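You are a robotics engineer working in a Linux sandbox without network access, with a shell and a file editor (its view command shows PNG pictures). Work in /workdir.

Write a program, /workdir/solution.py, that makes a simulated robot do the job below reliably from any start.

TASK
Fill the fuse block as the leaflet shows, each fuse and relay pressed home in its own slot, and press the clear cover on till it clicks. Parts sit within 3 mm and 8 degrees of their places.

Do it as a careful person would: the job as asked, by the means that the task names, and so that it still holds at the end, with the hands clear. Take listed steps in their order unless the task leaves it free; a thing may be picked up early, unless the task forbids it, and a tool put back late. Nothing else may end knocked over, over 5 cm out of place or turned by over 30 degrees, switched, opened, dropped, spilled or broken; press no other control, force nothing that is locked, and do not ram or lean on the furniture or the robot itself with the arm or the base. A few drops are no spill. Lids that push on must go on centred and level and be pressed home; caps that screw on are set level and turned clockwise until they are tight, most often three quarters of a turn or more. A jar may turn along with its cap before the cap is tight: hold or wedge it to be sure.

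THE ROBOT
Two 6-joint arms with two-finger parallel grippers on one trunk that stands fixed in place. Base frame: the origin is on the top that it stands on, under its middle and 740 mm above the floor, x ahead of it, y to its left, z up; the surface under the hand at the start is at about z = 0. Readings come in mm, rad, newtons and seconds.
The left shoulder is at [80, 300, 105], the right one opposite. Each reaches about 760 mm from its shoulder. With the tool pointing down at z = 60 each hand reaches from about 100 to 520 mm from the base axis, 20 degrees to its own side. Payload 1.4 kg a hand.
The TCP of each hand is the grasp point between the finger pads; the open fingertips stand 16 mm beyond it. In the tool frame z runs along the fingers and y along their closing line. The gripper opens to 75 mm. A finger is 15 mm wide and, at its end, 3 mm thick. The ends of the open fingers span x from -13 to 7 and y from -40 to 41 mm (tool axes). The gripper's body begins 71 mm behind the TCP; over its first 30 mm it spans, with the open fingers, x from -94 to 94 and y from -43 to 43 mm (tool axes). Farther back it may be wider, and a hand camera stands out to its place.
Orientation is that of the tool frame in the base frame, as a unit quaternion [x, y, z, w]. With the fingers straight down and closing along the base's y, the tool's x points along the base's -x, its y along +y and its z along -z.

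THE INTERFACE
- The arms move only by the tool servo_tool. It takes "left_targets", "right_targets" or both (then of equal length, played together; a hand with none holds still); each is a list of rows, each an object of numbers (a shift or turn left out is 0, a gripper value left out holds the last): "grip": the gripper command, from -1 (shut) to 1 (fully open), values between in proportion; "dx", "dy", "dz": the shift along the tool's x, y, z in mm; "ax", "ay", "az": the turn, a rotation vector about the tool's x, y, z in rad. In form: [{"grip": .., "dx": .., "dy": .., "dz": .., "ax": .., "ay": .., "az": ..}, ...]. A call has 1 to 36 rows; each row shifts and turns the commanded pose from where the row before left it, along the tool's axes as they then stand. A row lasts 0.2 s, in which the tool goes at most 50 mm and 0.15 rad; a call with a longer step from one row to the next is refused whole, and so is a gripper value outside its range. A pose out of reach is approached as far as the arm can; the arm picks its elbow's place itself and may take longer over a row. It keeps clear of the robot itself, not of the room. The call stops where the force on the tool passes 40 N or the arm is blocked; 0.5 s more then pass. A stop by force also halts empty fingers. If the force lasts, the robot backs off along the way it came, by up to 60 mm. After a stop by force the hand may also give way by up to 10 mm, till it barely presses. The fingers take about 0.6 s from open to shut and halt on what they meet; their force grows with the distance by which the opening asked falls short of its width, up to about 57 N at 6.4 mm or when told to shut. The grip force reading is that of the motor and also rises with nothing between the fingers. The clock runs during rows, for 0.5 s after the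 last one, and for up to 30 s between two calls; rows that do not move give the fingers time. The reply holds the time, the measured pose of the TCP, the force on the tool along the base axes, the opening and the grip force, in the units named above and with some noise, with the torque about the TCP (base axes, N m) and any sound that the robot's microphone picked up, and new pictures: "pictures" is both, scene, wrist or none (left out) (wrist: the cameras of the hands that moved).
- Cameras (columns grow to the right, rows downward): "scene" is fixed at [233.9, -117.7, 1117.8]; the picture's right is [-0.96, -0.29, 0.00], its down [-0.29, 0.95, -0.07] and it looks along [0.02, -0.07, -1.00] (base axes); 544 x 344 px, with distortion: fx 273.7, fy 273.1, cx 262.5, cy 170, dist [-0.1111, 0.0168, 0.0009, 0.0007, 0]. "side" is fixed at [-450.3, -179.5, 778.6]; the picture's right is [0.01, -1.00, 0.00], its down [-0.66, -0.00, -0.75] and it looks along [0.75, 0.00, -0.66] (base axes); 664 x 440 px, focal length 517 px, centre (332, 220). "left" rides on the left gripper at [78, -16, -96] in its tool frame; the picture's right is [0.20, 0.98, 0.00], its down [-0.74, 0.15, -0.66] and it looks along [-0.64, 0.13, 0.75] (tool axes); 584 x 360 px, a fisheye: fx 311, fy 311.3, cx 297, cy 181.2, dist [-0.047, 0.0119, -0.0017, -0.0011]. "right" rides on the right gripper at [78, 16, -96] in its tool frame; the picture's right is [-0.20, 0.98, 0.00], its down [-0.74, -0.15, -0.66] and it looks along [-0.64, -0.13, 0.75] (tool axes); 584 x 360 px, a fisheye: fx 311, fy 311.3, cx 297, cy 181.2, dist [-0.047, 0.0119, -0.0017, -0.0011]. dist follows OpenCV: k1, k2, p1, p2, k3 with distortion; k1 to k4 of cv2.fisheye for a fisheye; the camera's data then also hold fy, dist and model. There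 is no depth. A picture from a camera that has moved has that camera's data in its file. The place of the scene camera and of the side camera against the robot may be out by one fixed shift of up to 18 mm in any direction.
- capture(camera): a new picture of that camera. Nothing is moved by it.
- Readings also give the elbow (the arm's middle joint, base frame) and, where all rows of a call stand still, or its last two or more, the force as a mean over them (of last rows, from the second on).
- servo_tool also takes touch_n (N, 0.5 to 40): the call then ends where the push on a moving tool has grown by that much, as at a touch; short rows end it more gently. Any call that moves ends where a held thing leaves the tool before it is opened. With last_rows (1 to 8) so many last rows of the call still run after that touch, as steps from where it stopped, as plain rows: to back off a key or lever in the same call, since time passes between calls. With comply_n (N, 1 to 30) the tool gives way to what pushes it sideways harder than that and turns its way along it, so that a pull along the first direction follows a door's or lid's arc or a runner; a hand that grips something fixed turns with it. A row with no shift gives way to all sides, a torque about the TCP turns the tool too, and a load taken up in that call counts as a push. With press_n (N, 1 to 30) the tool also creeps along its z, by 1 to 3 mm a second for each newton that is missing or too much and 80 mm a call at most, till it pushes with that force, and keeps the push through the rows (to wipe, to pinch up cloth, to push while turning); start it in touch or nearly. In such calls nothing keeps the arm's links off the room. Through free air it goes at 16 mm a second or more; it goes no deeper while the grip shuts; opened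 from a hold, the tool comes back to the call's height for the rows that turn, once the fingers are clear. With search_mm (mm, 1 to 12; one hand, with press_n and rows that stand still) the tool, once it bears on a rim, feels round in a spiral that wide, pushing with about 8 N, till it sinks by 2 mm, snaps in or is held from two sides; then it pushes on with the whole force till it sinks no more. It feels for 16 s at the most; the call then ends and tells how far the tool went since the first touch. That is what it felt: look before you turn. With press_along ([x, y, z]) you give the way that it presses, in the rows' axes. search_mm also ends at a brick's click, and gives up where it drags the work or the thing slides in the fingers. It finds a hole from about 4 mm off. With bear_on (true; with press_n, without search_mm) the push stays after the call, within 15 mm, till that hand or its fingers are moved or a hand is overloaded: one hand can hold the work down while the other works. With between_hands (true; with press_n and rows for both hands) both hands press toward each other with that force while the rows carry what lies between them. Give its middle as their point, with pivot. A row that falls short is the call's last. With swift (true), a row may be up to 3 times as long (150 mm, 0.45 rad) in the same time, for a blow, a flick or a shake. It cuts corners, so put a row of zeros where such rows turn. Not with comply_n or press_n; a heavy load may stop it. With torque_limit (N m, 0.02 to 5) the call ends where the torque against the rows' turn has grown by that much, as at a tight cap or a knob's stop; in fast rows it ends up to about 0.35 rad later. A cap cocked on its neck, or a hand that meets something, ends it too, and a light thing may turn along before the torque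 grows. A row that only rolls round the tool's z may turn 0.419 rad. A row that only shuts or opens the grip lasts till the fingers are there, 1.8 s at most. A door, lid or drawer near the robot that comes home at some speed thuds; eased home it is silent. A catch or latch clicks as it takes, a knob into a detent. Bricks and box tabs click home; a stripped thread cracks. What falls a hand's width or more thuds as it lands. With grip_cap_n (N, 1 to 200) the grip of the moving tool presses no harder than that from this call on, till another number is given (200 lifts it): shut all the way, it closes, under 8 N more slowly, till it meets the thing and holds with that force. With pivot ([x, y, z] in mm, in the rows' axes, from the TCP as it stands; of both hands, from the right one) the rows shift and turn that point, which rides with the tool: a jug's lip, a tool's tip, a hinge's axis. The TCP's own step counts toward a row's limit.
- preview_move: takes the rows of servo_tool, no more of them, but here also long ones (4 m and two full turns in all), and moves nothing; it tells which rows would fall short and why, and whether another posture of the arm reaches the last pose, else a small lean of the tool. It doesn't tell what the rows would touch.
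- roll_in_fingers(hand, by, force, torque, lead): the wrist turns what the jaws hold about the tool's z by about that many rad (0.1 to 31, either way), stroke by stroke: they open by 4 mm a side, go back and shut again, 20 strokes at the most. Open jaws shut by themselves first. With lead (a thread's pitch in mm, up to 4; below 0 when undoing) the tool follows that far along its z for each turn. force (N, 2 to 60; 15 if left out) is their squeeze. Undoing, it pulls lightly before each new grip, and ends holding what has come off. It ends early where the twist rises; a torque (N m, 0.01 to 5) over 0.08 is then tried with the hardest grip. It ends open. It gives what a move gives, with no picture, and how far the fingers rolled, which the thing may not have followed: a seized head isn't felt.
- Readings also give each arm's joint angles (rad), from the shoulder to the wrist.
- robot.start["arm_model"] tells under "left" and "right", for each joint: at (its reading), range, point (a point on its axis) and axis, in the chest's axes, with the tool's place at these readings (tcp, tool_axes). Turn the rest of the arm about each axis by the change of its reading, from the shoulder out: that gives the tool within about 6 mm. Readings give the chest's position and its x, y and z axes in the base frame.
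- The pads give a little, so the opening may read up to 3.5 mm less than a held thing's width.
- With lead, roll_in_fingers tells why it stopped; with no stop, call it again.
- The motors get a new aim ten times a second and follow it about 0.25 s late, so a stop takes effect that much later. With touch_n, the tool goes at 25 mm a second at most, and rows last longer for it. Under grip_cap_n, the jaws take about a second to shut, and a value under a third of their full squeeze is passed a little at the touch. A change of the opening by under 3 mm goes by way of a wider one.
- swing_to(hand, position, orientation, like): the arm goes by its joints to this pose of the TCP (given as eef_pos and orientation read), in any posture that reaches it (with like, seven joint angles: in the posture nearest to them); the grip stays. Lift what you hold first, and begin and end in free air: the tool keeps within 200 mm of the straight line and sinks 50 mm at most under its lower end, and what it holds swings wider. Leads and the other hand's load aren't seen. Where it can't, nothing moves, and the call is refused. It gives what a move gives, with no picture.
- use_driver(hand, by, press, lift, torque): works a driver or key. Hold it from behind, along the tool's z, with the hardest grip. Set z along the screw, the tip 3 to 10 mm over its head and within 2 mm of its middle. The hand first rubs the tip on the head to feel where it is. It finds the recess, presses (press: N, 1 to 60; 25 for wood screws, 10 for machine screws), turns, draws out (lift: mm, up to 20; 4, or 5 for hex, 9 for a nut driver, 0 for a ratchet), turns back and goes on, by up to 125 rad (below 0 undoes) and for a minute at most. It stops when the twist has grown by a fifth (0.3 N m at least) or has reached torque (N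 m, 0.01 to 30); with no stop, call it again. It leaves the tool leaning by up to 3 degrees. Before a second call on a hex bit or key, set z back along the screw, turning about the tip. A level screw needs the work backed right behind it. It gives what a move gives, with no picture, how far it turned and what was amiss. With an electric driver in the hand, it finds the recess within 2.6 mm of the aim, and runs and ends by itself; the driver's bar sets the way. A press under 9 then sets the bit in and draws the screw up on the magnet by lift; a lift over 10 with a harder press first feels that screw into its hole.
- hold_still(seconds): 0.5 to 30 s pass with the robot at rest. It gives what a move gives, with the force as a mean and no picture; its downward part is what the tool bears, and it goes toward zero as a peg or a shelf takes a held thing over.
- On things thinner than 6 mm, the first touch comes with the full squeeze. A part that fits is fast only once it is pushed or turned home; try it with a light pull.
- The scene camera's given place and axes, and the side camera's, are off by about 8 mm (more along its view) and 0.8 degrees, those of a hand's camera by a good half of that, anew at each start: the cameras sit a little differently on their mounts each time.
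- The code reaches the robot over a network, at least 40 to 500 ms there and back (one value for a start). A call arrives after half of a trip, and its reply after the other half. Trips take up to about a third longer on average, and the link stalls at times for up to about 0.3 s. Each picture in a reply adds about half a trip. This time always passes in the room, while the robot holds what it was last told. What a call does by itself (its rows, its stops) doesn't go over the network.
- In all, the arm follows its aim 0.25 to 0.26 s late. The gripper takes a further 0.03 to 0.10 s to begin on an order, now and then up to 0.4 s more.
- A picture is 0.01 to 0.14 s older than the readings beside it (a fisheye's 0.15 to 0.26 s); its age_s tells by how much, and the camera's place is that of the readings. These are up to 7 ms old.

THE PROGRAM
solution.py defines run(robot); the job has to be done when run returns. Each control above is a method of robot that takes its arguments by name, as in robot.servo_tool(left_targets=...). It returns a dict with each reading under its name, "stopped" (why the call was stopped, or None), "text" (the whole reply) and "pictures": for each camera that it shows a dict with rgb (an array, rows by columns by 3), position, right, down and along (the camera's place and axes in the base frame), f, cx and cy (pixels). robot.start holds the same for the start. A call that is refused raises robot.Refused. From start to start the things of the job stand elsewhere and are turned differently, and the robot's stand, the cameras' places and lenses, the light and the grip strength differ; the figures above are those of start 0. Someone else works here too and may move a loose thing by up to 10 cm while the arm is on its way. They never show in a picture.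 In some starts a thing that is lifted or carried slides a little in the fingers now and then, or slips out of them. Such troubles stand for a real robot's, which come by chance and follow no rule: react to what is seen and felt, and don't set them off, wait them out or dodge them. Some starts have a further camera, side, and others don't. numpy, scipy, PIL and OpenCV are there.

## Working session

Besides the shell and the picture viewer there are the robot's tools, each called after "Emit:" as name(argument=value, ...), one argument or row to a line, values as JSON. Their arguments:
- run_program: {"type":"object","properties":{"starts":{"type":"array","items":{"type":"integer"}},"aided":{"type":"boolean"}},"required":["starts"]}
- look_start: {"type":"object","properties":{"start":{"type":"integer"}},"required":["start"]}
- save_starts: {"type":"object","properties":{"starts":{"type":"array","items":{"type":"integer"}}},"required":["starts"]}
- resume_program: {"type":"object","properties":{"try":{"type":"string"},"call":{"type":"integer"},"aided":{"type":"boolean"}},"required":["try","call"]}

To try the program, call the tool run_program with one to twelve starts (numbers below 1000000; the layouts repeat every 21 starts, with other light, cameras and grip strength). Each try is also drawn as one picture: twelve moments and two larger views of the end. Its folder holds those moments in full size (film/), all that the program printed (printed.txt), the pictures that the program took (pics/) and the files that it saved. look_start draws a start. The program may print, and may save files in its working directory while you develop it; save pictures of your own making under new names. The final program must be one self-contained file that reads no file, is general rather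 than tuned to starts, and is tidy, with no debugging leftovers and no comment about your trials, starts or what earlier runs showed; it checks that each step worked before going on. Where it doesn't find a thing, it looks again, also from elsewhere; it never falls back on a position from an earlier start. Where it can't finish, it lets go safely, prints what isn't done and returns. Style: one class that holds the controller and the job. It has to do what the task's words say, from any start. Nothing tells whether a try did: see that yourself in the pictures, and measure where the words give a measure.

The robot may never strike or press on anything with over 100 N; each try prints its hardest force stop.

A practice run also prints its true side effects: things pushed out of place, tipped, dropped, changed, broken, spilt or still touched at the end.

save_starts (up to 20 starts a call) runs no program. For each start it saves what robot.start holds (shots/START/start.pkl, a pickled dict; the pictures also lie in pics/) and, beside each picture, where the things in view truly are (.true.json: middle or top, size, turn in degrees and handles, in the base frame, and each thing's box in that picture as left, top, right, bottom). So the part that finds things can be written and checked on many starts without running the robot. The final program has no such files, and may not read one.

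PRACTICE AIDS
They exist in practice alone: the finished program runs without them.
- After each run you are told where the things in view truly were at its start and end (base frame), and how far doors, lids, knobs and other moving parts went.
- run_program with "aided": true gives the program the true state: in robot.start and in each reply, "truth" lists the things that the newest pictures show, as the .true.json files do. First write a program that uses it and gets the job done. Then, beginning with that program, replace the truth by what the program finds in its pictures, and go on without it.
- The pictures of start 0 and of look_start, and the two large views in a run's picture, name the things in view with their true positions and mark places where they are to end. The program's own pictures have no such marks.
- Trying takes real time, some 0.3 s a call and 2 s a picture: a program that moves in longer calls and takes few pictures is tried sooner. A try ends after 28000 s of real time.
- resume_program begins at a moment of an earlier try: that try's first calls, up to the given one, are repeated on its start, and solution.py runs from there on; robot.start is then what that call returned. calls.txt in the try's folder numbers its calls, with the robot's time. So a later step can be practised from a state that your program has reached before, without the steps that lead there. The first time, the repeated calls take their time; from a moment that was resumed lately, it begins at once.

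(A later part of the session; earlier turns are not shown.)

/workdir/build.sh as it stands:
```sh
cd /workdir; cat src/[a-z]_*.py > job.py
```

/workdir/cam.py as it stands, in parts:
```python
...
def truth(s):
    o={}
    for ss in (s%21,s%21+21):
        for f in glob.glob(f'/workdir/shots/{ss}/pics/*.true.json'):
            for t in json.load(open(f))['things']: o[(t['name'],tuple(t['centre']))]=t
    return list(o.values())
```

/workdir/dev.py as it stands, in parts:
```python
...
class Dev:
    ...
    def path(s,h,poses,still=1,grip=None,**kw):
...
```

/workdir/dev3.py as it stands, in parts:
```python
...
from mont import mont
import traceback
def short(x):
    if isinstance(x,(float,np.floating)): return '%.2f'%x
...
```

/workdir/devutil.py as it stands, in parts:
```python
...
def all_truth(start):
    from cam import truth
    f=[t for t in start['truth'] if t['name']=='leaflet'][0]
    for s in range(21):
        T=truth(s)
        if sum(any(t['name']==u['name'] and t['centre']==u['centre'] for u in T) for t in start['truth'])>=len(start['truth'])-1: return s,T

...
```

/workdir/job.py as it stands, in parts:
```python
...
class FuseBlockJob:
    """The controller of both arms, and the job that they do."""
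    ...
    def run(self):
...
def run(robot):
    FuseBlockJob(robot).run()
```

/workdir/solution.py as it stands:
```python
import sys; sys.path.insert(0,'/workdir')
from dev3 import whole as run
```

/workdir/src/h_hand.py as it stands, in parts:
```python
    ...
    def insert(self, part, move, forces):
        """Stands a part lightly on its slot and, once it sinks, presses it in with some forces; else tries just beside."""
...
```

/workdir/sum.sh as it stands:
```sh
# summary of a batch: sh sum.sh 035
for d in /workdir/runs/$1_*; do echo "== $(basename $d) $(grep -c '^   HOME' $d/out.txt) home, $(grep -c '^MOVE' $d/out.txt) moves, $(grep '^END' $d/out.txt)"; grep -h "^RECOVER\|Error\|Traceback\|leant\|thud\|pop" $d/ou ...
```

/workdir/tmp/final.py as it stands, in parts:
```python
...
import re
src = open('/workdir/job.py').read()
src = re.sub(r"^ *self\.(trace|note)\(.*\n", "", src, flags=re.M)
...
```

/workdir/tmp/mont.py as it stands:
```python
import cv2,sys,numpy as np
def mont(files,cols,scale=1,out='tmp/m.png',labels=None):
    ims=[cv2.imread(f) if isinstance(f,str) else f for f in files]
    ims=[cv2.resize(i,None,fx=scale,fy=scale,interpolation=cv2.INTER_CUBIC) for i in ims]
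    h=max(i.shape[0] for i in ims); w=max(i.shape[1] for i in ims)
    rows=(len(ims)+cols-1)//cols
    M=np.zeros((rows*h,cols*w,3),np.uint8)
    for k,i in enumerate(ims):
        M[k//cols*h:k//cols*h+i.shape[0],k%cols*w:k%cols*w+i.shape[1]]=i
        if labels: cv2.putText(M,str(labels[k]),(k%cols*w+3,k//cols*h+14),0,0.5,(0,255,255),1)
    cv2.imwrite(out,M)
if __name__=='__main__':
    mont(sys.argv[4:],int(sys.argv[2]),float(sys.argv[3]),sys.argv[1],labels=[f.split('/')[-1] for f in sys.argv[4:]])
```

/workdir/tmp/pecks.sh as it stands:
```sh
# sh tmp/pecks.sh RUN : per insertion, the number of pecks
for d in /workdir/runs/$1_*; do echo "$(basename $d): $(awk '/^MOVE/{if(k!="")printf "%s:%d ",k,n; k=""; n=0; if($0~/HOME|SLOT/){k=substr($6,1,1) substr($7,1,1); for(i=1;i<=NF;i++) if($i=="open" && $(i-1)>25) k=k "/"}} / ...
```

```bash
cd /workdir; sed -n 1,200p runs/040_start54/out.txt | grep -n "" | sed -n 60,135p | cut -c1-220; sed -n 105,140p runs/040_start54/calls.txt | cut -c1-200
```

```text
60:      resolve small red True [1.08 0.74 0.9  1.05 0.68 0.86 0.86 0.1 ] True
61:      worths [1.44 0.39 0.04]
62:      worths [1.44 1.44 0.26]
63:      resolve small red True [1.05 0.59 0.84 0.   0.78 0.23 0.4  0.78] True
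64:      peak 0.90 [-172.5   94.5  -31. ]
65:      peak 0.88 [ -43.5 -106.5  -31. ]
66:      peak 0.37 [-193.5  109.5  -40. ]
67:      peak 0.33 [-211.5   67.5    6. ]
68:      peak 0.25 [-154.5   85.5  -20. ]
69:      peak 0.23 [-565.5   19.5    6. ]
70:      peak 0.20 [-559.5  -55.5    6. ]
71:      peak 0.19 [-565.5  -25.5    6. ]
72:      worths [1.44 0.47 0.35]
73:      resolve small blue True [ 0.83  0.24  0.87 -0.24  0.71 -0.1   0.17  0.57] True
74:      worths [0.98 0.9  0.23]
75:      resolve small blue True [0.7  0.07 0.83 0.49 0.53 0.   0.27 0.58] True
76:      peak 0.87 [-115.5   16.5  -31. ]
77:      peak 0.26 [-160.5    7.5    6. ]
78:      peak 0.19 [-469.5 -295.5    6. ]
79:      worths [0.39 0.1 ]
80:      worths [1.01 0.39 0.09]
81:      worths [1.01 0.89 0.16]
82:      resolve small yellow True [1.14 0.56 0.83 0.56 0.67 0.83 0.89 0.5 ] True
83:   parts rw[94, -130] rg[204, 69]/90 rg[224, -175] mg[-423, -39]/90 mg[-189, -127]/90 mo[-246, 97]/90 sr[6, -74]/90 sr[-201, 40] sb[-176, 97] sb[-47, -109] sy[-112, 19]/90 cb[305, 191]
84:MOVE n 86 t 213 red small at [-201.   40.  -19.] right  x 0 0 open 33.10 33.10 HOME [ 70. -41.   0.]
85:      confirm 0.93 0.59 0.37 0.00 [ 0.24 -0.61 -0.09  0.01 -0.02  0.65]
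86:       T-me [-10.9  -2.4   0.6] yaw 0.0 tilt 0 (me 0)
87:      miss [ 0.84 -0.5  -1.05]
88:      miss [-1.22 -1.2   0.18]
89:      miss [0.86 0.58 1.87]
90:      closed 17.70 [-0.45 -0.23 -0.72]
91:      hold down [-37.5 -13.5  18. ] 0.60
92:      held False 10 moved [-0.   -0.08  0.81] [ 0.09  0.06 -0.09] [0.88 0.09] w 17.70 T-me [-10.7  -3.1   1.4] yaw -92.0 tilt 5 (me 3)
93:      miss [ 3.25 -7.72 10.32]
94:      miss [ 2.97 -7.44  9.83]
95:RECOVER 134 the hand does not get to its place w 17.70 True
96:FIND AGAIN 141 red small
97:      worths []
98:      worths [1.34]
99:      worths [1.43 1.22]
100:      resolve small red True [ 0.64  0.3   0.88 15.09  0.75  0.06  0.21  0.81] True
101:   parts rw[94, -130] rg[204, 69]/90 rg[224, -175] mg[-423, -39]/90 mg[-189, -127]/90 mo[-246, 97]/90 sr[6, -74]/90 sr[-195, 56] sb[-176, 97] sb[-47, -109] sy[-112, 19]/90 cb[305, 191]
102:MOVE n 147 t 382 red small at [-195.   56.  -16.] right  x 0 0 open 33.10 33.10 HOME [ 70. -41.   0.]
103:      confirm 0.92 0.64 0.33 0.00 [ 0.24  0.41 -0.07 -0.02  0.02  1.7 ]
104:       T-me [-10.   -2.2   0.1] yaw -9.0 tilt 4 (me 0)
105:      miss [ 0.62 -1.23  0.9 ]
106:      miss [ 0.38 -0.14  1.17]
107:      closed 18.40 [-0.57  0.06 -0.13]
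108:      held False 11 moved [ 0.06 -0.43  0.48] [ 0.21  0.01 -0.04] [0.82 0.43] w 18.20 T-me [-9.2 -2.8 -0. ] yaw -92.0 tilt 4 (me 3)
109:      miss [-0.12 -1.12 14.62]
110:      miss [-0.21 -1.18 14.01]
111:RECOVER 159 the hand does not get to its place w 18.10 True
112:FIND AGAIN 166 red small
113:      worths []
114:      worths [1.44]
115:      worths [1.44 1.35]
116:      resolve small red True [ 0.98  0.55  0.87 -0.64  0.6   0.8   0.92 -0.12] True
117:   parts rw[94, -130] rg[204, 69]/90 rg[224, -175] mg[-423, -39]/90 mg[-189, -127]/90 mo[-246, 97]/90 sr[6, -74]/90 sr[-192, 55]/90 sb[-176, 97] sb[-47, -109] sy[-112, 19]/90 cb[305, 191]
118:MOVE n 172 t 431 red small at [-192.   55.  -41.] right  z 0 0 open 33.00 33.00 to [-6. 32.  3.]
119:      confirm 0.93 0.76 0.89 0.00 [-0.31  0.09  0.74  0.02 -0.09 -0.02]
120:       T-me [-10.6  -2.1   0.6] yaw -6.0 tilt 90 (me 90)
121:      miss [ 0.09 -0.46  3.27]
122:      miss [-0.31 -0.6   0.09]
123:      closed 18.00 [ 0.1   0.36 -0.05]
124:MOVE n 185 t 458 red small at [ 0. 32.  3.] right  x 40 50 open 33.10 33.10 SLOT [-70. -41.   0.]
125:      confirm 0.80 0.82 0.35 0.00 [ 3.05 -0.03 -5.62 -0.01 -0.28  0.01]
126:       T-me [-6.9 -6.7 18.4] yaw 10.0 tilt 90 (me 90)
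127:      miss [-0.31  0.43  8.25]
128:      miss [0.24 0.77 7.42]
129:      miss [0.82 0.83 7.2 ]
130:RECOVER 191 the hand does not get to its place w 32.80 False
131:FIND AGAIN 192 red small
132:      worths []
133:      worths [1.25]
134:      worths [1.27 1.14]
135:      resolve small red True [ 0.92  0.48  0.86 18.02  0.78  0.8   0.86  0.42] True
105 274.3 s servo_tool
106 278.0 s servo_tool
107 278.9 s servo_tool
108 284.3 s servo_tool
109 285.2 s servo_tool
110 293.5 s servo_tool
111 297.2 s servo_tool
112 298.5 s servo_tool
113 306.4 s servo_tool
114 308.3 s servo_tool
115 309.2 s servo_tool
116 311.2 s servo_tool
117 313.3 s servo_tool
118 315.4 s servo_tool
119 317.1 s servo_tool
120 318.4 s servo_tool
121 322.5 s servo_tool
122 330.1 s servo_tool
123 331.3 s servo_tool
124 332.6 s servo_tool
125 335.3 s servo_tool
126 336.9 s servo_tool
127 339.6 s servo_tool
128 340.9 s servo_tool
129 348.5 s servo_tool
130 349.6 s servo_tool
131 353.9 s servo_tool
132 354.7 s servo_tool
133 357.0 s servo_tool
134 359.0 s servo_tool
135 360.7 s servo_tool
136 361.6 s swing_to
137 365.7 s servo_tool
138 367.0 s servo_tool
139 368.6 s servo_tool
140 369.9 s servo_tool
```

```bash
cd /workdir; ls runs/040_start54/ runs/040_start54/film; ls runs/040_start54/pics | tr '\n' ' ' | cut -c1-1500; cat runs/040_start54/printed.txt | head -40; cat e3.py; cat devutil.py
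```

```text
runs/040_start54/:
calls.txt
film
film.png
log.pkl
m0.png
m1.png
out.txt
pics
printed.txt
solution.py
state_147.pkl
state_172.pkl
state_185.pkl
state_199.pkl
state_215.pkl
state_229.pkl
state_254.pkl
state_267.pkl
state_282.pkl
state_304.pkl
state_329.pkl
state_342.pkl
state_360.pkl
state_373.pkl
state_387.pkl
state_400.pkl
state_414.pkl
state_428.pkl
state_466.pkl
state_480.pkl
state_502.pkl
state_528.pkl
state_554.pkl
state_628.pkl
state_641.pkl
state_665.pkl
state_690.pkl
state_720.pkl
state_754.pkl
state_769.pkl
state_783.pkl
state_799.pkl
state_815.pkl
state_824.pkl
state_838.pkl
state_852.pkl
state_86.pkl
state_912.pkl
state_930.pkl

runs/040_start54/film:
00_0s.png
01_55s.png
02_113s.png
03_191s.png
04_309s.png
05_480s.png
06_730s.png
07_900s.png
08_1114s.png
09_1372s.png
10_1689s.png
11_1994s.png
000_left.json 000_left.png 000_right.json 000_right.png 000_scene.json 000_scene.png 000_side.json 000_side.png 008_right.json 008_right.png 011_right.json 011_right.png 014_right.json 014_right.png 017_right.json 017_right.png 019_right.json 019_right.png 022_right.json 022_right.png 024_right.json 024_right.png 027_right.json 027_right.png 030_right.json 030_right.png 033_right.json 033_right.png 037_right.json 037_right.png 041_right.json 041_right.png 045_right.json 045_right.png 049_right.json 049_right.png 053_right.json 053_right.png 057_right.json 057_right.png 061_right.json 061_right.png 066_right.json 066_right.png 070_right.json 070_right.png 073_right.json 073_right.png 077_right.json 077_right.png 083_right.json 083_right.png 086_right.json 086_right.png 090_right.json 090_right.png 094_right.json 094_right.png 097_right.json 097_right.png 1000_right.json 1000_right.png 1003_right.json 1003_right.png 101_right.json 101_right.png 104_right.json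 104_right.png 108_right.json 108_right.png 111_right.json 111_right.png 118_left.json 118_left.png 120_left.json 120_left.png 123_left.json 123_left.png 125_left.json 125_left.png 127_left.json 127_left.png 130_left.json 130_left.png 132_left.json 132_left.png 134_left.json 134_left.png 137_left.json 137_left.png 139_left.json 139_left.png 146_right.json 146_right.png 166_right.json 166_right.png 179_right.json 179_right.png 182_right.json 182_right.png 186_right.json 186_right.png 193_right.json 193_right.png 206_right.js
red small: the hand does not get to its place
red small: the hand does not get to its place
red small: the hand does not get to its place
red small: the fingers did not close on it squarely
red small: the hand does not get to its place
blue small: the hand does not get to its place
blue small: the hand does not get to its place
blue small: the arm was stopped on its way
blue small: the hand does not get to its place
yellow small: the hand does not get to its place
yellow small: the hand does not get to its place
red small: the hand does not get to its place
red small: the hand does not get to its place
red small: the hand does not get to its place
red small: the hand does not get to its place
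red small: the arm was stopped on its way
blue small: it does not lie as thought
blue small: the fingers did not close on it squarely
blue small: the fingers did not close on it squarely
blue small: the fingers did not close on it squarely
blue small: the fingers did not close on it squarely
yellow small: the arm was stopped on its way
yellow small: the hand does not get to its place
yellow small: it does not click home
yellow small: no hand can take it
Not done: yellow small, blue small, red small, green maxi, orange maxi, green maxi, white relay, grey relay, grey relay, black cover
from dev3 import *
class D(Dev):
    def take_reply(j,arm,reply,path=()):
        super().take_reply(arm,reply,path)
        known=('_eef_pos','_orientation','_ft_force','_torque','_width','_gripper_force','_joint angles','_elbow','chest','t:','truth','picture')
        print(j.robot.n,reply['stopped'],[l for l in reply['text'].split('\n') if not any(k in l for k in known)],(j.nominal(arm,arm.joints)-j.nominal(arm,path[-1] if len(path) else arm.command))[:3,3])
def run(robot):
    j=restore(robot,'/workdir/runs/035_start0/state_276.pkl',D); j.begin(); j.reply=robot.start
    slot=j.slots[6]; p=j.choose_part(slot,None); p,m=j.choose_move(p,slot); arm=m.arm
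    j.approach(p,m)
    j.settle(arm,shifted(p.frame@m.pick,14*Z),1.5,1)
    print(j.reply['text'][:1500])
import sys,pickle,copy,time; sys.path[:0]=['/workdir','/workdir/tmp']
from job import *
import job
np.set_printoptions(precision=2,suppress=True,linewidth=200)
def slim(v):
    d={k:x for k,x in vars(v).items() if k not in('grey','colours','off_mat','arm','free','rgb','paints','maps')}
    d['rgb']=v.rgb.astype(np.uint8); d['free']=v.free.astype(np.uint8); d['arm']=v.arm.name if v.arm else None
    return d
def fat(d):
    v=Record(**d); v.rgb=v.rgb.astype(np.float32); v.free=v.free.astype(np.float32); v.grey=cv2.cvtColor(v.rgb,cv2.COLOR_RGB2GRAY); v.paints={}; v.maps={}; return v
def all_truth(start):
    from cam import truth
    f=[t for t in start['truth'] if t['name']=='leaflet'][0]
    for s in range(21):
        T=truth(s)
        if sum(any(t['name']==u['name'] and t['centre']==u['centre'] for u in T) for t in start['truth'])>=len(start['truth'])-1: return s,T

def offline(L):
    j=FuseBlockJob.__new__(FuseBlockJob); j.arms=L['arms']; j.block=L['block']; j.leaflet=L.get('leaflet'); j.holders=[]; j.parts=[]; j.cover=None
    j.busy=None
    for a in j.arms: a.parked=np.array([-a.sign*1.95,-0.4,1.7,1.3,0,0])
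    j.face,j.face_patches=j.draw_face(); j.random=np.random.default_rng(0)
    return j
def wake(j,d):
    v=fat(d); v.arm=next((a for a in j.arms if a.name==d['arm']),None); j.balance(v,j.block); return v
def overlay(j,v,shape,frame,h=40,s=4,centre=None,flip=True):
    c=project(v,apply(frame,shape.middle) if centre is None else centre).round().astype(int)
    im=cv2.copyMakeBorder(v.rgb.astype(np.uint8)[:,:,::-1],400,400,400,400,0)
    c=np.clip(c,-200,700); im=im[c[1]+400-h:c[1]+400+h,c[0]+400-h:c[0]+400+h]
    im=cv2.resize(im,None,fx=s,fy=s,interpolation=cv2.INTER_CUBIC)
    ch,px,out=j.outline(v,shape,frame)
    for k,p in zip(ch,px): cv2.circle(im,tuple((((p-c+h+0.5)*s-0.5)*16).astype(int)),14,(0,255,255) if shape.on_body[k] else (255,0,255),-1,cv2.LINE_AA,4)
    return im[::-1,::-1].copy() if flip else im

class Spy:
    """counts calls, logs replies"""
    def __init__(s,robot,n=0): s.robot=robot; s.start=robot.start; s.n=n; s.Refused=robot.Refused; s.log=[]
    def __getattr__(s,k):
        def f(**kw):
            r=getattr(s.robot,k)(**kw); s.n+=1; return r
        return f
def dump(j,name):
    r=j.robot; j.robot=None; rep=j.reply; j.reply={k:v for k,v in rep.items() if k!='pictures'}
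    for a in j.arms:
        for v in a.sightings: v.paints={}; v.maps={}
    pickle.dump((vars(j),r.n),open(name,'wb')); j.robot=r; j.reply=rep
def restore(robot,name,cls=None):
    d,n=pickle.load(open(name,'rb')); cls=cls or FuseBlockJob; j=cls.__new__(cls); vars(j).update(d); j.robot=Spy(robot,n); return j
def load_truth(j,T,M):
    j.parts=[]; j.holders=[]
    for t in T:
        n=t['name']; R=turn(Z*t['yaw']*DEG)@turn(X*t['tilt']*DEG)
        if n in('fuse holder','relay holder'):
            j.holders.append(Record(frame=M@pose((*t['centre'][:2],0),R),shape=make_shape([box(HOLDERS[n[0]=='r'])]))); continue
        if n=='leaflet' or 'holder' in n or not ('fuse' in n or 'relay' in n): continue
        colour,kind=n.split()[:2]; kind={'cube':'relay','fuse':'cover'}.get(kind,kind); S=SHAPES[kind]; cm=(S.corners.min(0)+S.corners.max(0))/2
        f=pose(np.array(t['centre'])-R@cm,R); low=apply(f,S.corners)[:,2].min(); f[2,3]-=low-min((0,10,18),key=lambda z:abs(z-low)) if min(abs(low-z) for z in (0,10,18))<1.5 else 0
        p=Record(kind=kind,colour='black' if kind=='cover' else colour,shape=S,frame=M@f,sure=True,flat=True,home=False,carried=False,views=[])
        if kind=='cover': j.cover=p
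        else: j.parts.append(p)
```

```bash
cd /workdir; python3 tmp/mont.py tmp/m.png 2 1.3 runs/040_start54/film/04_309s.png runs/040_start54/pics/146_right.png runs/040_start54/pics/166_right.png runs/040_start54/pics/179_right.png; python3 - <<'E'
import sys; sys.path.insert(0,'/workdir')
from cam import truth
for t in truth(12): print(t['name'],t['centre'],t.get('size'),t['yaw'],t['tilt'])
E
```

```text
red small fuse [350.0, -20.0, 22.0] [19.0, 5.0, 19.0] 0.0 0
blue small fuse [201.0, -174.0, 10.0] [19.0, 5.0, 19.0] -53.0 0
yellow small fuse [326.0, -106.0, 13.0] [19.0, 5.0, 19.0] 50.0 90
blue small fuse [407.0, -45.0, 10.0] [19.0, 5.0, 19.0] -121.0 0
red small fuse [232.0, -227.0, 13.0] [19.0, 5.0, 19.0] 101.0 90
green maxi fuse [276.0, 201.0, 5.0] [29.0, 9.0, 34.0] -105.0 90
orange maxi fuse [412.0, 22.0, 5.0] [29.0, 9.0, 34.0] -122.0 90
green maxi fuse [184.0, -26.0, 5.0] [29.0, 9.0, 34.0] -11.0 90
white cube relay [180.0, -314.0, 19.0] [28.0, 28.0, 38.0] -100.0 0
grey cube relay [135.0, -443.0, 19.0] [28.0, 28.0, 38.0] 162.0 0
grey cube relay [376.0, -424.0, 14.0] [28.0, 28.0, 38.0] -73.0 90
clear fuse cover [501.0, -524.0, 33.0] [197.0, 127.0, 66.0] -171.0 0
leaflet [573.0, -133.0, 133.0] [420.0, 193.0, 265.0] -90.0 0
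relay holder [287.0, -516.0, 9.0] [200.0, 56.0, 18.0] -94.0 0
fuse holder [305.0, 50.0, 9.0] [200.0, 92.0, 18.0] -90.0 0
```

View /workdir/tmp/m.png

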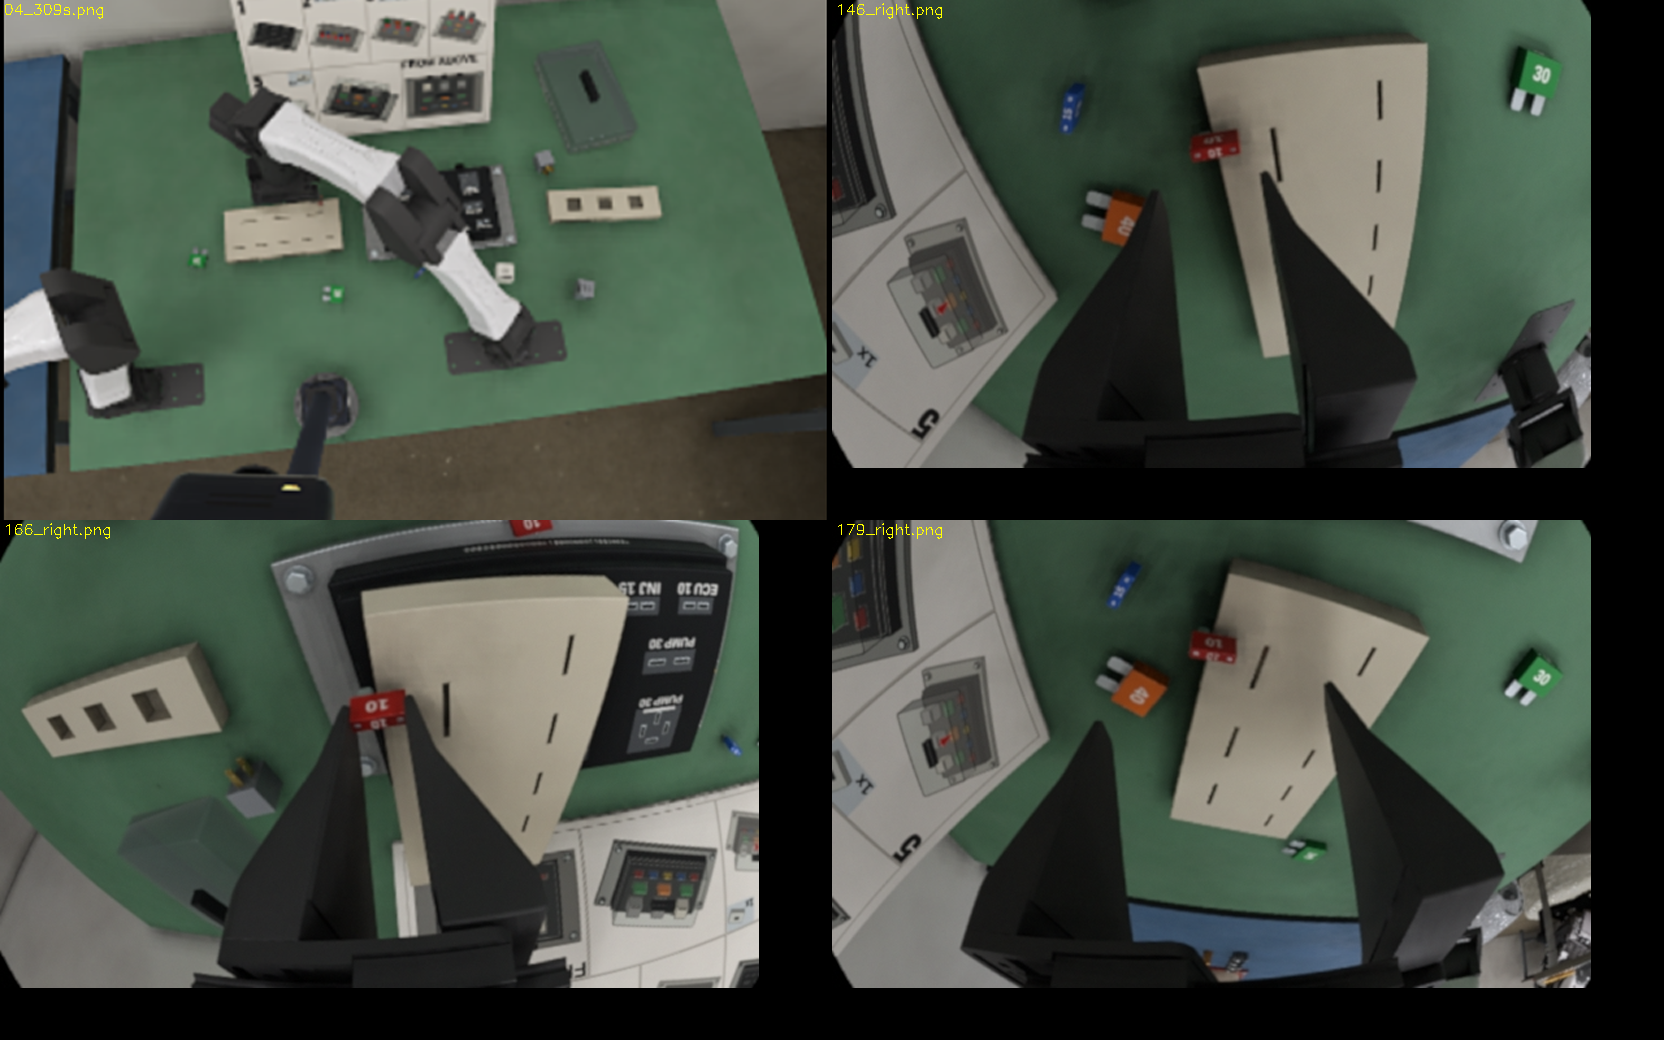

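```bash
cd /workdir; cat tmp/mont.py; cat > tmp/inline.py <<'E'
"""job.py + logging -> one file"""
import re
job=open('/workdir/job.py').read().replace('def run(robot):\n    FuseBlockJob(robot).run()\n','')
du=open('/workdir/devutil.py').read().replace("; sys.path[:0]=['/workdir','/workdir/tmp']",'').replace('from job import *\nimport job\n','')
du=re.sub(r'def all_truth.*?\n\n','',du,flags=re.S)
mo=open('/workdir/tmp/mont.py').read().split("if __name__")[0]
d3=open('/workdir/dev3.py').read().split('import traceback\n',1)[1]
open('/workdir/solution.py','w').write(job+du+mo+'import traceback\n'+d3+'\nrun=whole\n')
E
sh build.sh; python3 tmp/inline.py; python3 -c "import solution"; grep -n "workdir" solution.py
```

```text
import cv2,sys,numpy as np
def mont(files,cols,scale=1,out='tmp/m.png',labels=None):
    ims=[cv2.imread(f) if isinstance(f,str) else f for f in files]
    ims=[cv2.resize(i,None,fx=scale,fy=scale,interpolation=cv2.INTER_CUBIC) for i in ims]
    h=max(i.shape[0] for i in ims); w=max(i.shape[1] for i in ims)
    rows=(len(ims)+cols-1)//cols
    M=np.zeros((rows*h,cols*w,3),np.uint8)
    for k,i in enumerate(ims):
        M[k//cols*h:k//cols*h+i.shape[0],k%cols*w:k%cols*w+i.shape[1]]=i
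        if labels: cv2.putText(M,str(labels[k]),(k%cols*w+3,k//cols*h+14),0,0.5,(0,255,255),1)
    cv2.imwrite(out,M)
if __name__=='__main__':
    mont(sys.argv[4:],int(sys.argv[2]),float(sys.argv[3]),sys.argv[1],labels=[f.split('/')[-1] for f in sys.argv[4:]])
```

Emit:
run_program(
  starts=[48,49,50,51,55,56],
  aided=true,
)

```text
start 48: the program ran to its end; ended at 912 s after 436 calls; force stops 0; side effects: none; picture: runs/041_start48/film.png
truly, at the start (base frame, mm): red small fuse middle [208.0, 45.0, 10.0], turned -128.0 degrees; blue small fuse middle [93.0, -104.0, 10.0], turned 75.0 degrees; yellow small fuse middle [162.0, -163.0, 10.0], turned -72.0 degrees; blue small fuse middle [153.0, -118.0, 10.0], turned -175.0 degrees; red small fuse middle [329.0, -333.0, 10.0], turned -1.0 degrees; green maxi fuse middle [359.0, -25.0, 5.0], turned 111.0 degrees; orange maxi fuse middle [254.0, 72.0, 5.0], turned 54.0 degrees; green maxi fuse middle [508.0, -150.0, 5.0], turned 106.0 degrees; white cube relay middle [367.0, -380.0, 19.0], turned -175.0 degrees; grey cube relay middle [413.0, -83.0, 19.0], turned 9.0 degrees; grey cube relay middle [557.0, -198.0, 19.0], turned 18.0 degrees; clear fuse cover middle [666.0, -379.0, 33.0], turned 137.0 degrees; relay holder middle [534.0, -442.0, 9.0], turned -45.0 degrees; fuse holder middle [180.0, -32.0, 9.0], turned -45.0 degrees; leaflet middle [593.0, -1.0, 133.0], turned -45.0 degrees
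truly, at the end (base frame, mm): red small fuse middle [296.0, -199.0, 47.0], turned 135.0 degrees; blue small fuse middle [321.0, -223.0, 47.0], turned 135.0 degrees; yellow small fuse middle [346.0, -248.0, 47.0], turned -45.0 degrees; blue small fuse middle [370.0, -273.0, 47.0], turned 135.0 degrees; green maxi fuse middle [409.0, -267.0, 49.0], turned 135.0 degrees; orange maxi fuse middle [368.0, -226.0, 48.0], turned 135.0 degrees; green maxi fuse middle [327.0, -185.0, 48.0], turned 135.0 degrees; white cube relay middle [359.0, -154.0, 52.0], turned -44.0 degrees; grey cube relay middle [400.0, -195.0, 52.0], turned -44.0 degrees; grey cube relay middle [441.0, -236.0, 52.0], turned -45.0 degrees; clear fuse cover middle [375.0, -219.0, 66.0], turned 135.0 degrees
All parts are home and the cover is on.

start 49: the program ran to its end; ended at 847 s after 425 calls; force stops 1, the hardest at 40 N; side effects: none; picture: runs/041_start49/film.png
truly, at the start (base frame, mm): red small fuse middle [248.0, -226.0, 10.0], turned 60.0 degrees; blue small fuse middle [233.0, 145.0, 10.0], turned 147.0 degrees; yellow small fuse middle [291.0, 21.0, 10.0], turned 114.0 degrees; blue small fuse middle [165.0, 148.0, 10.0], turned 165.0 degrees; red small fuse middle [226.0, -87.0, 10.0], turned 77.0 degrees; green maxi fuse middle [297.0, -8.0, 5.0], turned 27.0 degrees; orange maxi fuse middle [267.0, 137.0, 5.0], turned 83.0 degrees; green maxi fuse middle [238.0, 44.0, 5.0], turned 94.0 degrees; white cube relay middle [437.0, -70.0, 19.0], turned 43.0 degrees; grey cube relay middle [502.0, -275.0, 19.0], turned 72.0 degrees; grey cube relay middle [410.0, -404.0, 19.0], turned 166.0 degrees; clear fuse cover middle [680.0, -349.0, 33.0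], turned -156.0 degrees; relay holder middle [499.0, -407.0, 9.0], turned -45.0 degrees; fuse holder middle [145.0, 4.0, 9.0], turned -45.0 degrees; leaflet middle [558.0, 34.0, 133.0], turned -45.0 degrees
truly, at the end (base frame, mm): red small fuse middle [360.0, -263.0, 48.0], turned 135.0 degrees; blue small fuse middle [286.0, -188.0, 47.0], turned 135.0 degrees; yellow small fuse middle [311.0, -213.0, 47.0], turned -45.0 degrees; blue small fuse middle [335.0, -238.0, 48.0], turned 135.0 degrees; red small fuse middle [261.0, -163.0, 47.0], turned 135.0 degrees; green maxi fuse middle [291.0, -150.0, 48.0], turned 135.0 degrees; orange maxi fuse middle [332.0, -191.0, 48.0], turned 135.0 degrees; green maxi fuse middle [373.0, -232.0, 48.0], turned 135.0 degrees; white cube relay middle [323.0, -118.0, 52.0], turned -46.0 degrees; grey cube relay middle [405.0, -200.0, 52.0], turned -45.0 degrees; grey cube relay middle [364.0, -159.0, 52.0], turned -45.0 degrees; clear fuse cover middle [339.0, -184.0, 66.0], turned 135.0 degrees
All parts are home and the cover is on.

start 50: the program ran to its end; ended at 952 s after 443 calls; force stops 0; side effects: none; picture: runs/041_start50/film.png
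truly, at the start (base frame, mm): red small fuse middle [373.0, -95.0, 3.0], turned -138.0 degrees; blue small fuse middle [546.0, -133.0, 10.0], turned -116.0 degrees; yellow small fuse middle [220.0, -162.0, 10.0], turned 72.0 degrees; blue small fuse middle [88.0, -73.0, 10.0], turned 45.0 degrees; green maxi fuse middle [257.0, 149.0, 5.0], turned -34.0 degrees; orange maxi fuse middle [260.0, 35.0, 5.0], turned -103.0 degrees; green maxi fuse middle [367.0, -12.0, 5.0], turned 118.0 degrees; white cube relay middle [501.0, -301.0, 19.0], turned -131.0 degrees; grey cube relay middle [568.0, -202.0, 19.0], turned 52.0 degrees; grey cube relay middle [348.0, -549.0, 19.0], turned 124.0 degrees; clear fuse cover middle [680.0, -370.0, 33.0], turned -72.0 degrees; relay holder middle [534.0, -442.0, 9.0], turned -45.0 degrees; fuse holder middle [180.0, -32.0, 9.0], turned -45.0 degrees; leaflet middle [556.0, 41.0, 133.0], turned -45.0 degrees
truly, at the end (base frame, mm): red small fuse middle [395.0, -298.0, 47.0], turned 135.0 degrees; blue small fuse middle [371.0, -273.0, 49.0], turned -45.0 degrees; yellow small fuse middle [346.0, -248.0, 47.0], turned 135.0 degrees; blue small fuse middle [321.0, -223.0, 47.0], turned -45.0 degrees; green maxi fuse middle [409.0, -267.0, 48.0], turned 135.0 degrees; orange maxi fuse middle [368.0, -226.0, 48.0], turned 135.0 degrees; green maxi fuse middle [327.0, -185.0, 48.0], turned 135.0 degrees; white cube relay middle [359.0, -153.0, 52.0], turned -45.0 degrees; grey cube relay middle [441.0, -235.0, 52.0], turned -46.0 degrees; grey cube relay middle [400.0, -194.0, 52.0], turned -44.0 degrees; clear fuse cover middle [375.0, -219.0, 66.0], turned 135.0 degrees; pin holder middle [-336.0, 647.0, 10.0], turned -45.0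 degrees
All parts are home and the cover is on.

start 51: the program ran to its end; ended at 1032 s after 520 calls; force stops 0; side effects: none; picture: runs/041_start51/film.png
truly, at the start (base frame, mm): red small fuse middle [221.0, 27.0, 10.0], turned -112.0 degrees; blue small fuse middle [293.0, -303.0, 10.0], turned 40.0 degrees; yellow small fuse middle [443.0, -140.0, 10.0], turned -155.0 degrees; blue small fuse middle [150.0, -164.0, 10.0], turned -100.0 degrees; red small fuse middle [105.0, 111.0, 10.0], turned 89.0 degrees; green maxi fuse middle [101.0, -79.0, 5.0], turned 133.0 degrees; orange maxi fuse middle [307.0, -73.0, 8.0], turned 7.0 degrees; green maxi fuse middle [321.0, -16.0, 5.0], turned -8.0 degrees; white cube relay middle [292.0, -491.0, 19.0], turned -120.0 degrees; grey cube relay middle [539.0, -229.0, 19.0], turned 158.0 degrees; grey cube relay middle [440.0, -498.0, 19.0], turned -105.0 degrees; clear fuse cover middle [650.0, -348.0, 33.0], turned -44.0 degrees; relay holder middle [534.0, -442.0, 9.0], turned -45.0 degrees; fuse holder middle [180.0, -32.0, 9.0], turned -45.0 degrees; leaflet middle [535.0, 15.0, 133.0], turned -42.0 degrees
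truly, at the end (base frame, mm): red small fuse middle [296.0, -199.0, 47.0], turned -45.0 degrees; blue small fuse middle [370.0, -273.0, 47.0], turned 135.0 degrees; yellow small fuse middle [346.0, -248.0, 47.0], turned 135.0 degrees; blue small fuse middle [321.0, -223.0, 47.0], turned -45.0 degrees; red small fuse middle [395.0, -297.0, 48.0], turned 135.0 degrees; green maxi fuse middle [327.0, -185.0, 48.0], turned 135.0 degrees; orange maxi fuse middle [368.0, -226.0, 48.0], turned 135.0 degrees; green maxi fuse middle [409.0, -267.0, 48.0], turned 135.0 degrees; white cube relay middle [358.0, -154.0, 52.0], turned -45.0 degrees; grey cube relay middle [400.0, -194.0, 52.0], turned -45.0 degrees; grey cube relay middle [441.0, -235.0, 52.0], turned -45.0 degrees; clear fuse cover middle [375.0, -219.0, 66.0], turned -45.0 degrees
All parts are home and the cover is on.

start 55: the program ran to its end; ended at 1006 s after 481 calls; force stops 1, the hardest at 40 N; side effects: none; picture: runs/041_start55/film.png
truly, at the start (base frame, mm): red small fuse middle [463.0, -100.0, 10.0], turned -76.0 degrees; blue small fuse middle [520.0, -119.0, 10.0], turned -35.0 degrees; yellow small fuse middle [142.0, -134.0, 10.0], turned -104.0 degrees; blue small fuse middle [357.0, -15.0, 10.0], turned -167.0 degrees; red small fuse middle [165.0, 69.0, 10.0], turned -77.0 degrees; green maxi fuse middle [325.0, -52.0, 5.0], turned -143.0 degrees; orange maxi fuse middle [168.0, -191.0, 5.0], turned -17.0 degrees; green maxi fuse middle [431.0, -52.0, 5.0], turned 147.0 degrees; white cube relay middle [566.0, -322.0, 19.0], turned -41.0 degrees; grey cube relay middle [314.0, -341.0, 19.0], turned -37.0 degrees; grey cube relay middle [228.0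, -308.0, 19.0], turned -126.0 degrees; clear fuse cover middle [709.0, -348.0, 33.0], turned -142.0 degrees; relay holder middle [534.0, -442.0, 9.0], turned -45.0 degrees; fuse holder middle [180.0, -32.0, 9.0], turned -45.0 degrees; leaflet middle [593.0, -1.0, 133.0], turned -45.0 degrees
truly, at the end (base frame, mm): red small fuse middle [296.0, -199.0, 47.0], turned -45.0 degrees; blue small fuse middle [321.0, -223.0, 47.0], turned -45.0 degrees; yellow small fuse middle [346.0, -248.0, 47.0], turned -45.0 degrees; blue small fuse middle [370.0, -273.0, 47.0], turned 135.0 degrees; red small fuse middle [395.0, -298.0, 47.0], turned -45.0 degrees; green maxi fuse middle [409.0, -267.0, 49.0], turned 135.0 degrees; orange maxi fuse middle [368.0, -226.0, 48.0], turned 135.0 degrees; green maxi fuse middle [327.0, -185.0, 49.0], turned 135.0 degrees; white cube relay middle [359.0, -153.0, 52.0], turned -46.0 degrees; grey cube relay middle [441.0, -235.0, 52.0], turned -46.0 degrees; grey cube relay middle [400.0, -194.0, 52.0], turned -45.0 degrees; clear fuse cover middle [375.0, -219.0, 66.0], turned 135.0 degrees
All parts are home and the cover is on.

start 56: the program ran to its end; ended at 2605 s after 1141 calls; force stops 0; side effects: none; picture: runs/041_start56/film.png
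truly, at the start (base frame, mm): yellow small fuse middle [425.0, 344.0, 10.0], turned 104.0 degrees; blue small fuse middle [429.0, 507.0, 10.0], turned -42.0 degrees; red small fuse middle [176.0, 483.0, 10.0], turned -166.0 degrees; green maxi fuse middle [164.0, 279.0, 5.0], turned -13.0 degrees; orange maxi fuse middle [264.0, 708.0, 5.0], turned -147.0 degrees; green maxi fuse middle [444.0, 659.0, 5.0], turned 44.0 degrees; white cube relay middle [287.0, -148.0, 19.0], turned -40.0 degrees; grey cube relay middle [157.0, -3.0, 19.0], turned 69.0 degrees; grey cube relay middle [440.0, 231.0, 19.0], turned -130.0 degrees; clear fuse cover middle [537.0, -16.0, 33.0], turned -65.0 degrees; leaflet middle [625.0, 361.0, 133.0], turned -89.0 degrees; fuse holder middle [305.0, 550.0, 9.0], turned -90.0 degrees; relay holder middle [265.0, 10.0, 9.0], turned -90.0 degrees
truly, at the end (base frame, mm): red small fuse middle [269.0, 350.0, 47.0], turned 90.0 degrees; blue small fuse middle [269.0, 315.0, 47.0], turned 90.0 degrees; yellow small fuse middle [269.0, 280.0, 48.0], turned 90.0 degrees; blue small fuse middle [269.0, 245.0, 47.0], turned -90.0 degrees; red small fuse middle [269.0, 210.0, 48.0], turned 90.0 degrees; green maxi fuse middle [300.0, 222.0, 48.0], turned 90.0 degrees; orange maxi fuse middle [300.0, 280.0, 48.0], turned 90.0 degrees; green maxi fuse middle [300.0, 338.0, 49.0], turned 90.0 degrees; white cube relay middle [345.0, 338.0, 52.0], turned -90.0 degrees; grey cube relay middle [345.0, 280.0, 52.0], turned -90.0 degrees; grey cube relay middle [345.0, 222.0, 52.0], turned -90.0 degrees; clear fuse cover middle [310.0, 280.0, 66.0], turned -90.0 degrees; fuse holder middle [305.0, 550.0, 9.0], turned -90.0 degrees; thermostat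 box middle [-390.0, -560.0, 20.0], turned 180.0 degrees
green maxi: the hand does not get to its place
green maxi: the arm was stopped on its way
white relay: the right hand could not be calibrated on the block
white relay: the right hand could not be calibrated on the block
white relay: the right hand could not be calibrated on the block
black cover: the hand does not get to its place
All parts are home and the cover is on.
```

```bash
cd /workdir; sh sum.sh 041 2>&1 | cut -c1-220; sh tmp/pecks.sh 041; grep -n "check" runs/041_start48/out.txt runs/041_start50/out.txt | cut -c1-80
```

```text
== 041_start48 12 home, 16 moves, END 912 436 cpu 54 01:27:56
== 041_start49 12 home, 16 moves, END 847 425 cpu 50 01:27:05
== 041_start50 12 home, 17 moves, END 952 443 cpu 53 01:28:31
== 041_start51 12 home, 17 moves, END 1032 520 cpu 67 01:30:15
== 041_start55 13 home, 17 moves, END 1006 481 cpu 57 01:29:39
      ! 422 888  ['heard: pop'] w 28.10
== 041_start56 12 home, 19 moves, END 2605 1140 cpu 277 01:59:22
RECOVER 298 the hand does not get to its place w 28.30 True
RECOVER 363 the arm was stopped on its way w 42.70 False
RECOVER 1085 the hand does not get to its place w 27.50 False
041_start48: rs:1 bs:1 ys:1 bs:1 rs:1 gm/:1 om/:1 gm/:1 wr:1 gr:2 gr:1 bc:1
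041_start49: rs:1 bs:1 ys:1 bs:1 rs:1 gm/:1 om/:1 gm/:1 wr:1 gr:2 gr:1 bc:1
041_start50: rs:1 bs:1 ys:1 bs:1 rs/:1 gm/:1 om/:1 gm/:1 wr:1 gr:1 gr:1 bc:1
041_start51: rs:1 bs:1 ys:1 bs:1 rs:2 gm/:1 om/:1 gm/:1 wr:1 gr:1 gr:2 bc:1
041_start55: rs:1 bs:1 ys:1 bs:1 rs:1 gm/:1 om/:1 gm/:1 wr:1 gr:1 gr:1 gm:1 bc:1
041_start56: bs:1 ys:1 rs:1 bs:1 rs:1 om/:1 gm/:5 gm/:1 gm:1 gm/:0 gm/:2 gr:1 wr:1 gr:1 bc:1
runs/041_start48/out.txt:269:      check 1.00 1.00
runs/041_start48/out.txt:270:      check 1.00 1.00
runs/041_start48/out.txt:271:      check 1.00 1.00
runs/041_start48/out.txt:272:      check 1.00 1.00
runs/041_start48/out.txt:273:      check 1.00 1.00
runs/041_start48/out.txt:274:      check 0.62 1.00
runs/041_start48/out.txt:275:      check 1.00 1.00
runs/041_start48/out.txt:276:      check 0.86 1.00
runs/041_start48/out.txt:277:      check 1.00 1.00
runs/041_start48/out.txt:278:      check 1.00 1.00
runs/041_start48/out.txt:279:      check 0.98 1.00
runs/041_start50/out.txt:272:      check 1.00 1.00
runs/041_start50/out.txt:273:      check 1.00 1.00
runs/041_start50/out.txt:274:      check 1.00 1.00
runs/041_start50/out.txt:275:      check 1.00 1.00
runs/041_start50/out.txt:276:      check 1.00 1.00
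runs/041_start50/out.txt:277:      check 0.99 1.00
runs/041_start50/out.txt:278:      check 1.00 1.00
runs/041_start50/out.txt:279:      check 0.99 1.00
runs/041_start50/out.txt:280:      check 1.00 1.00
runs/041_start50/out.txt:281:      check 1.00 1.00
runs/041_start50/out.txt:282:      check 1.00 1.00
```

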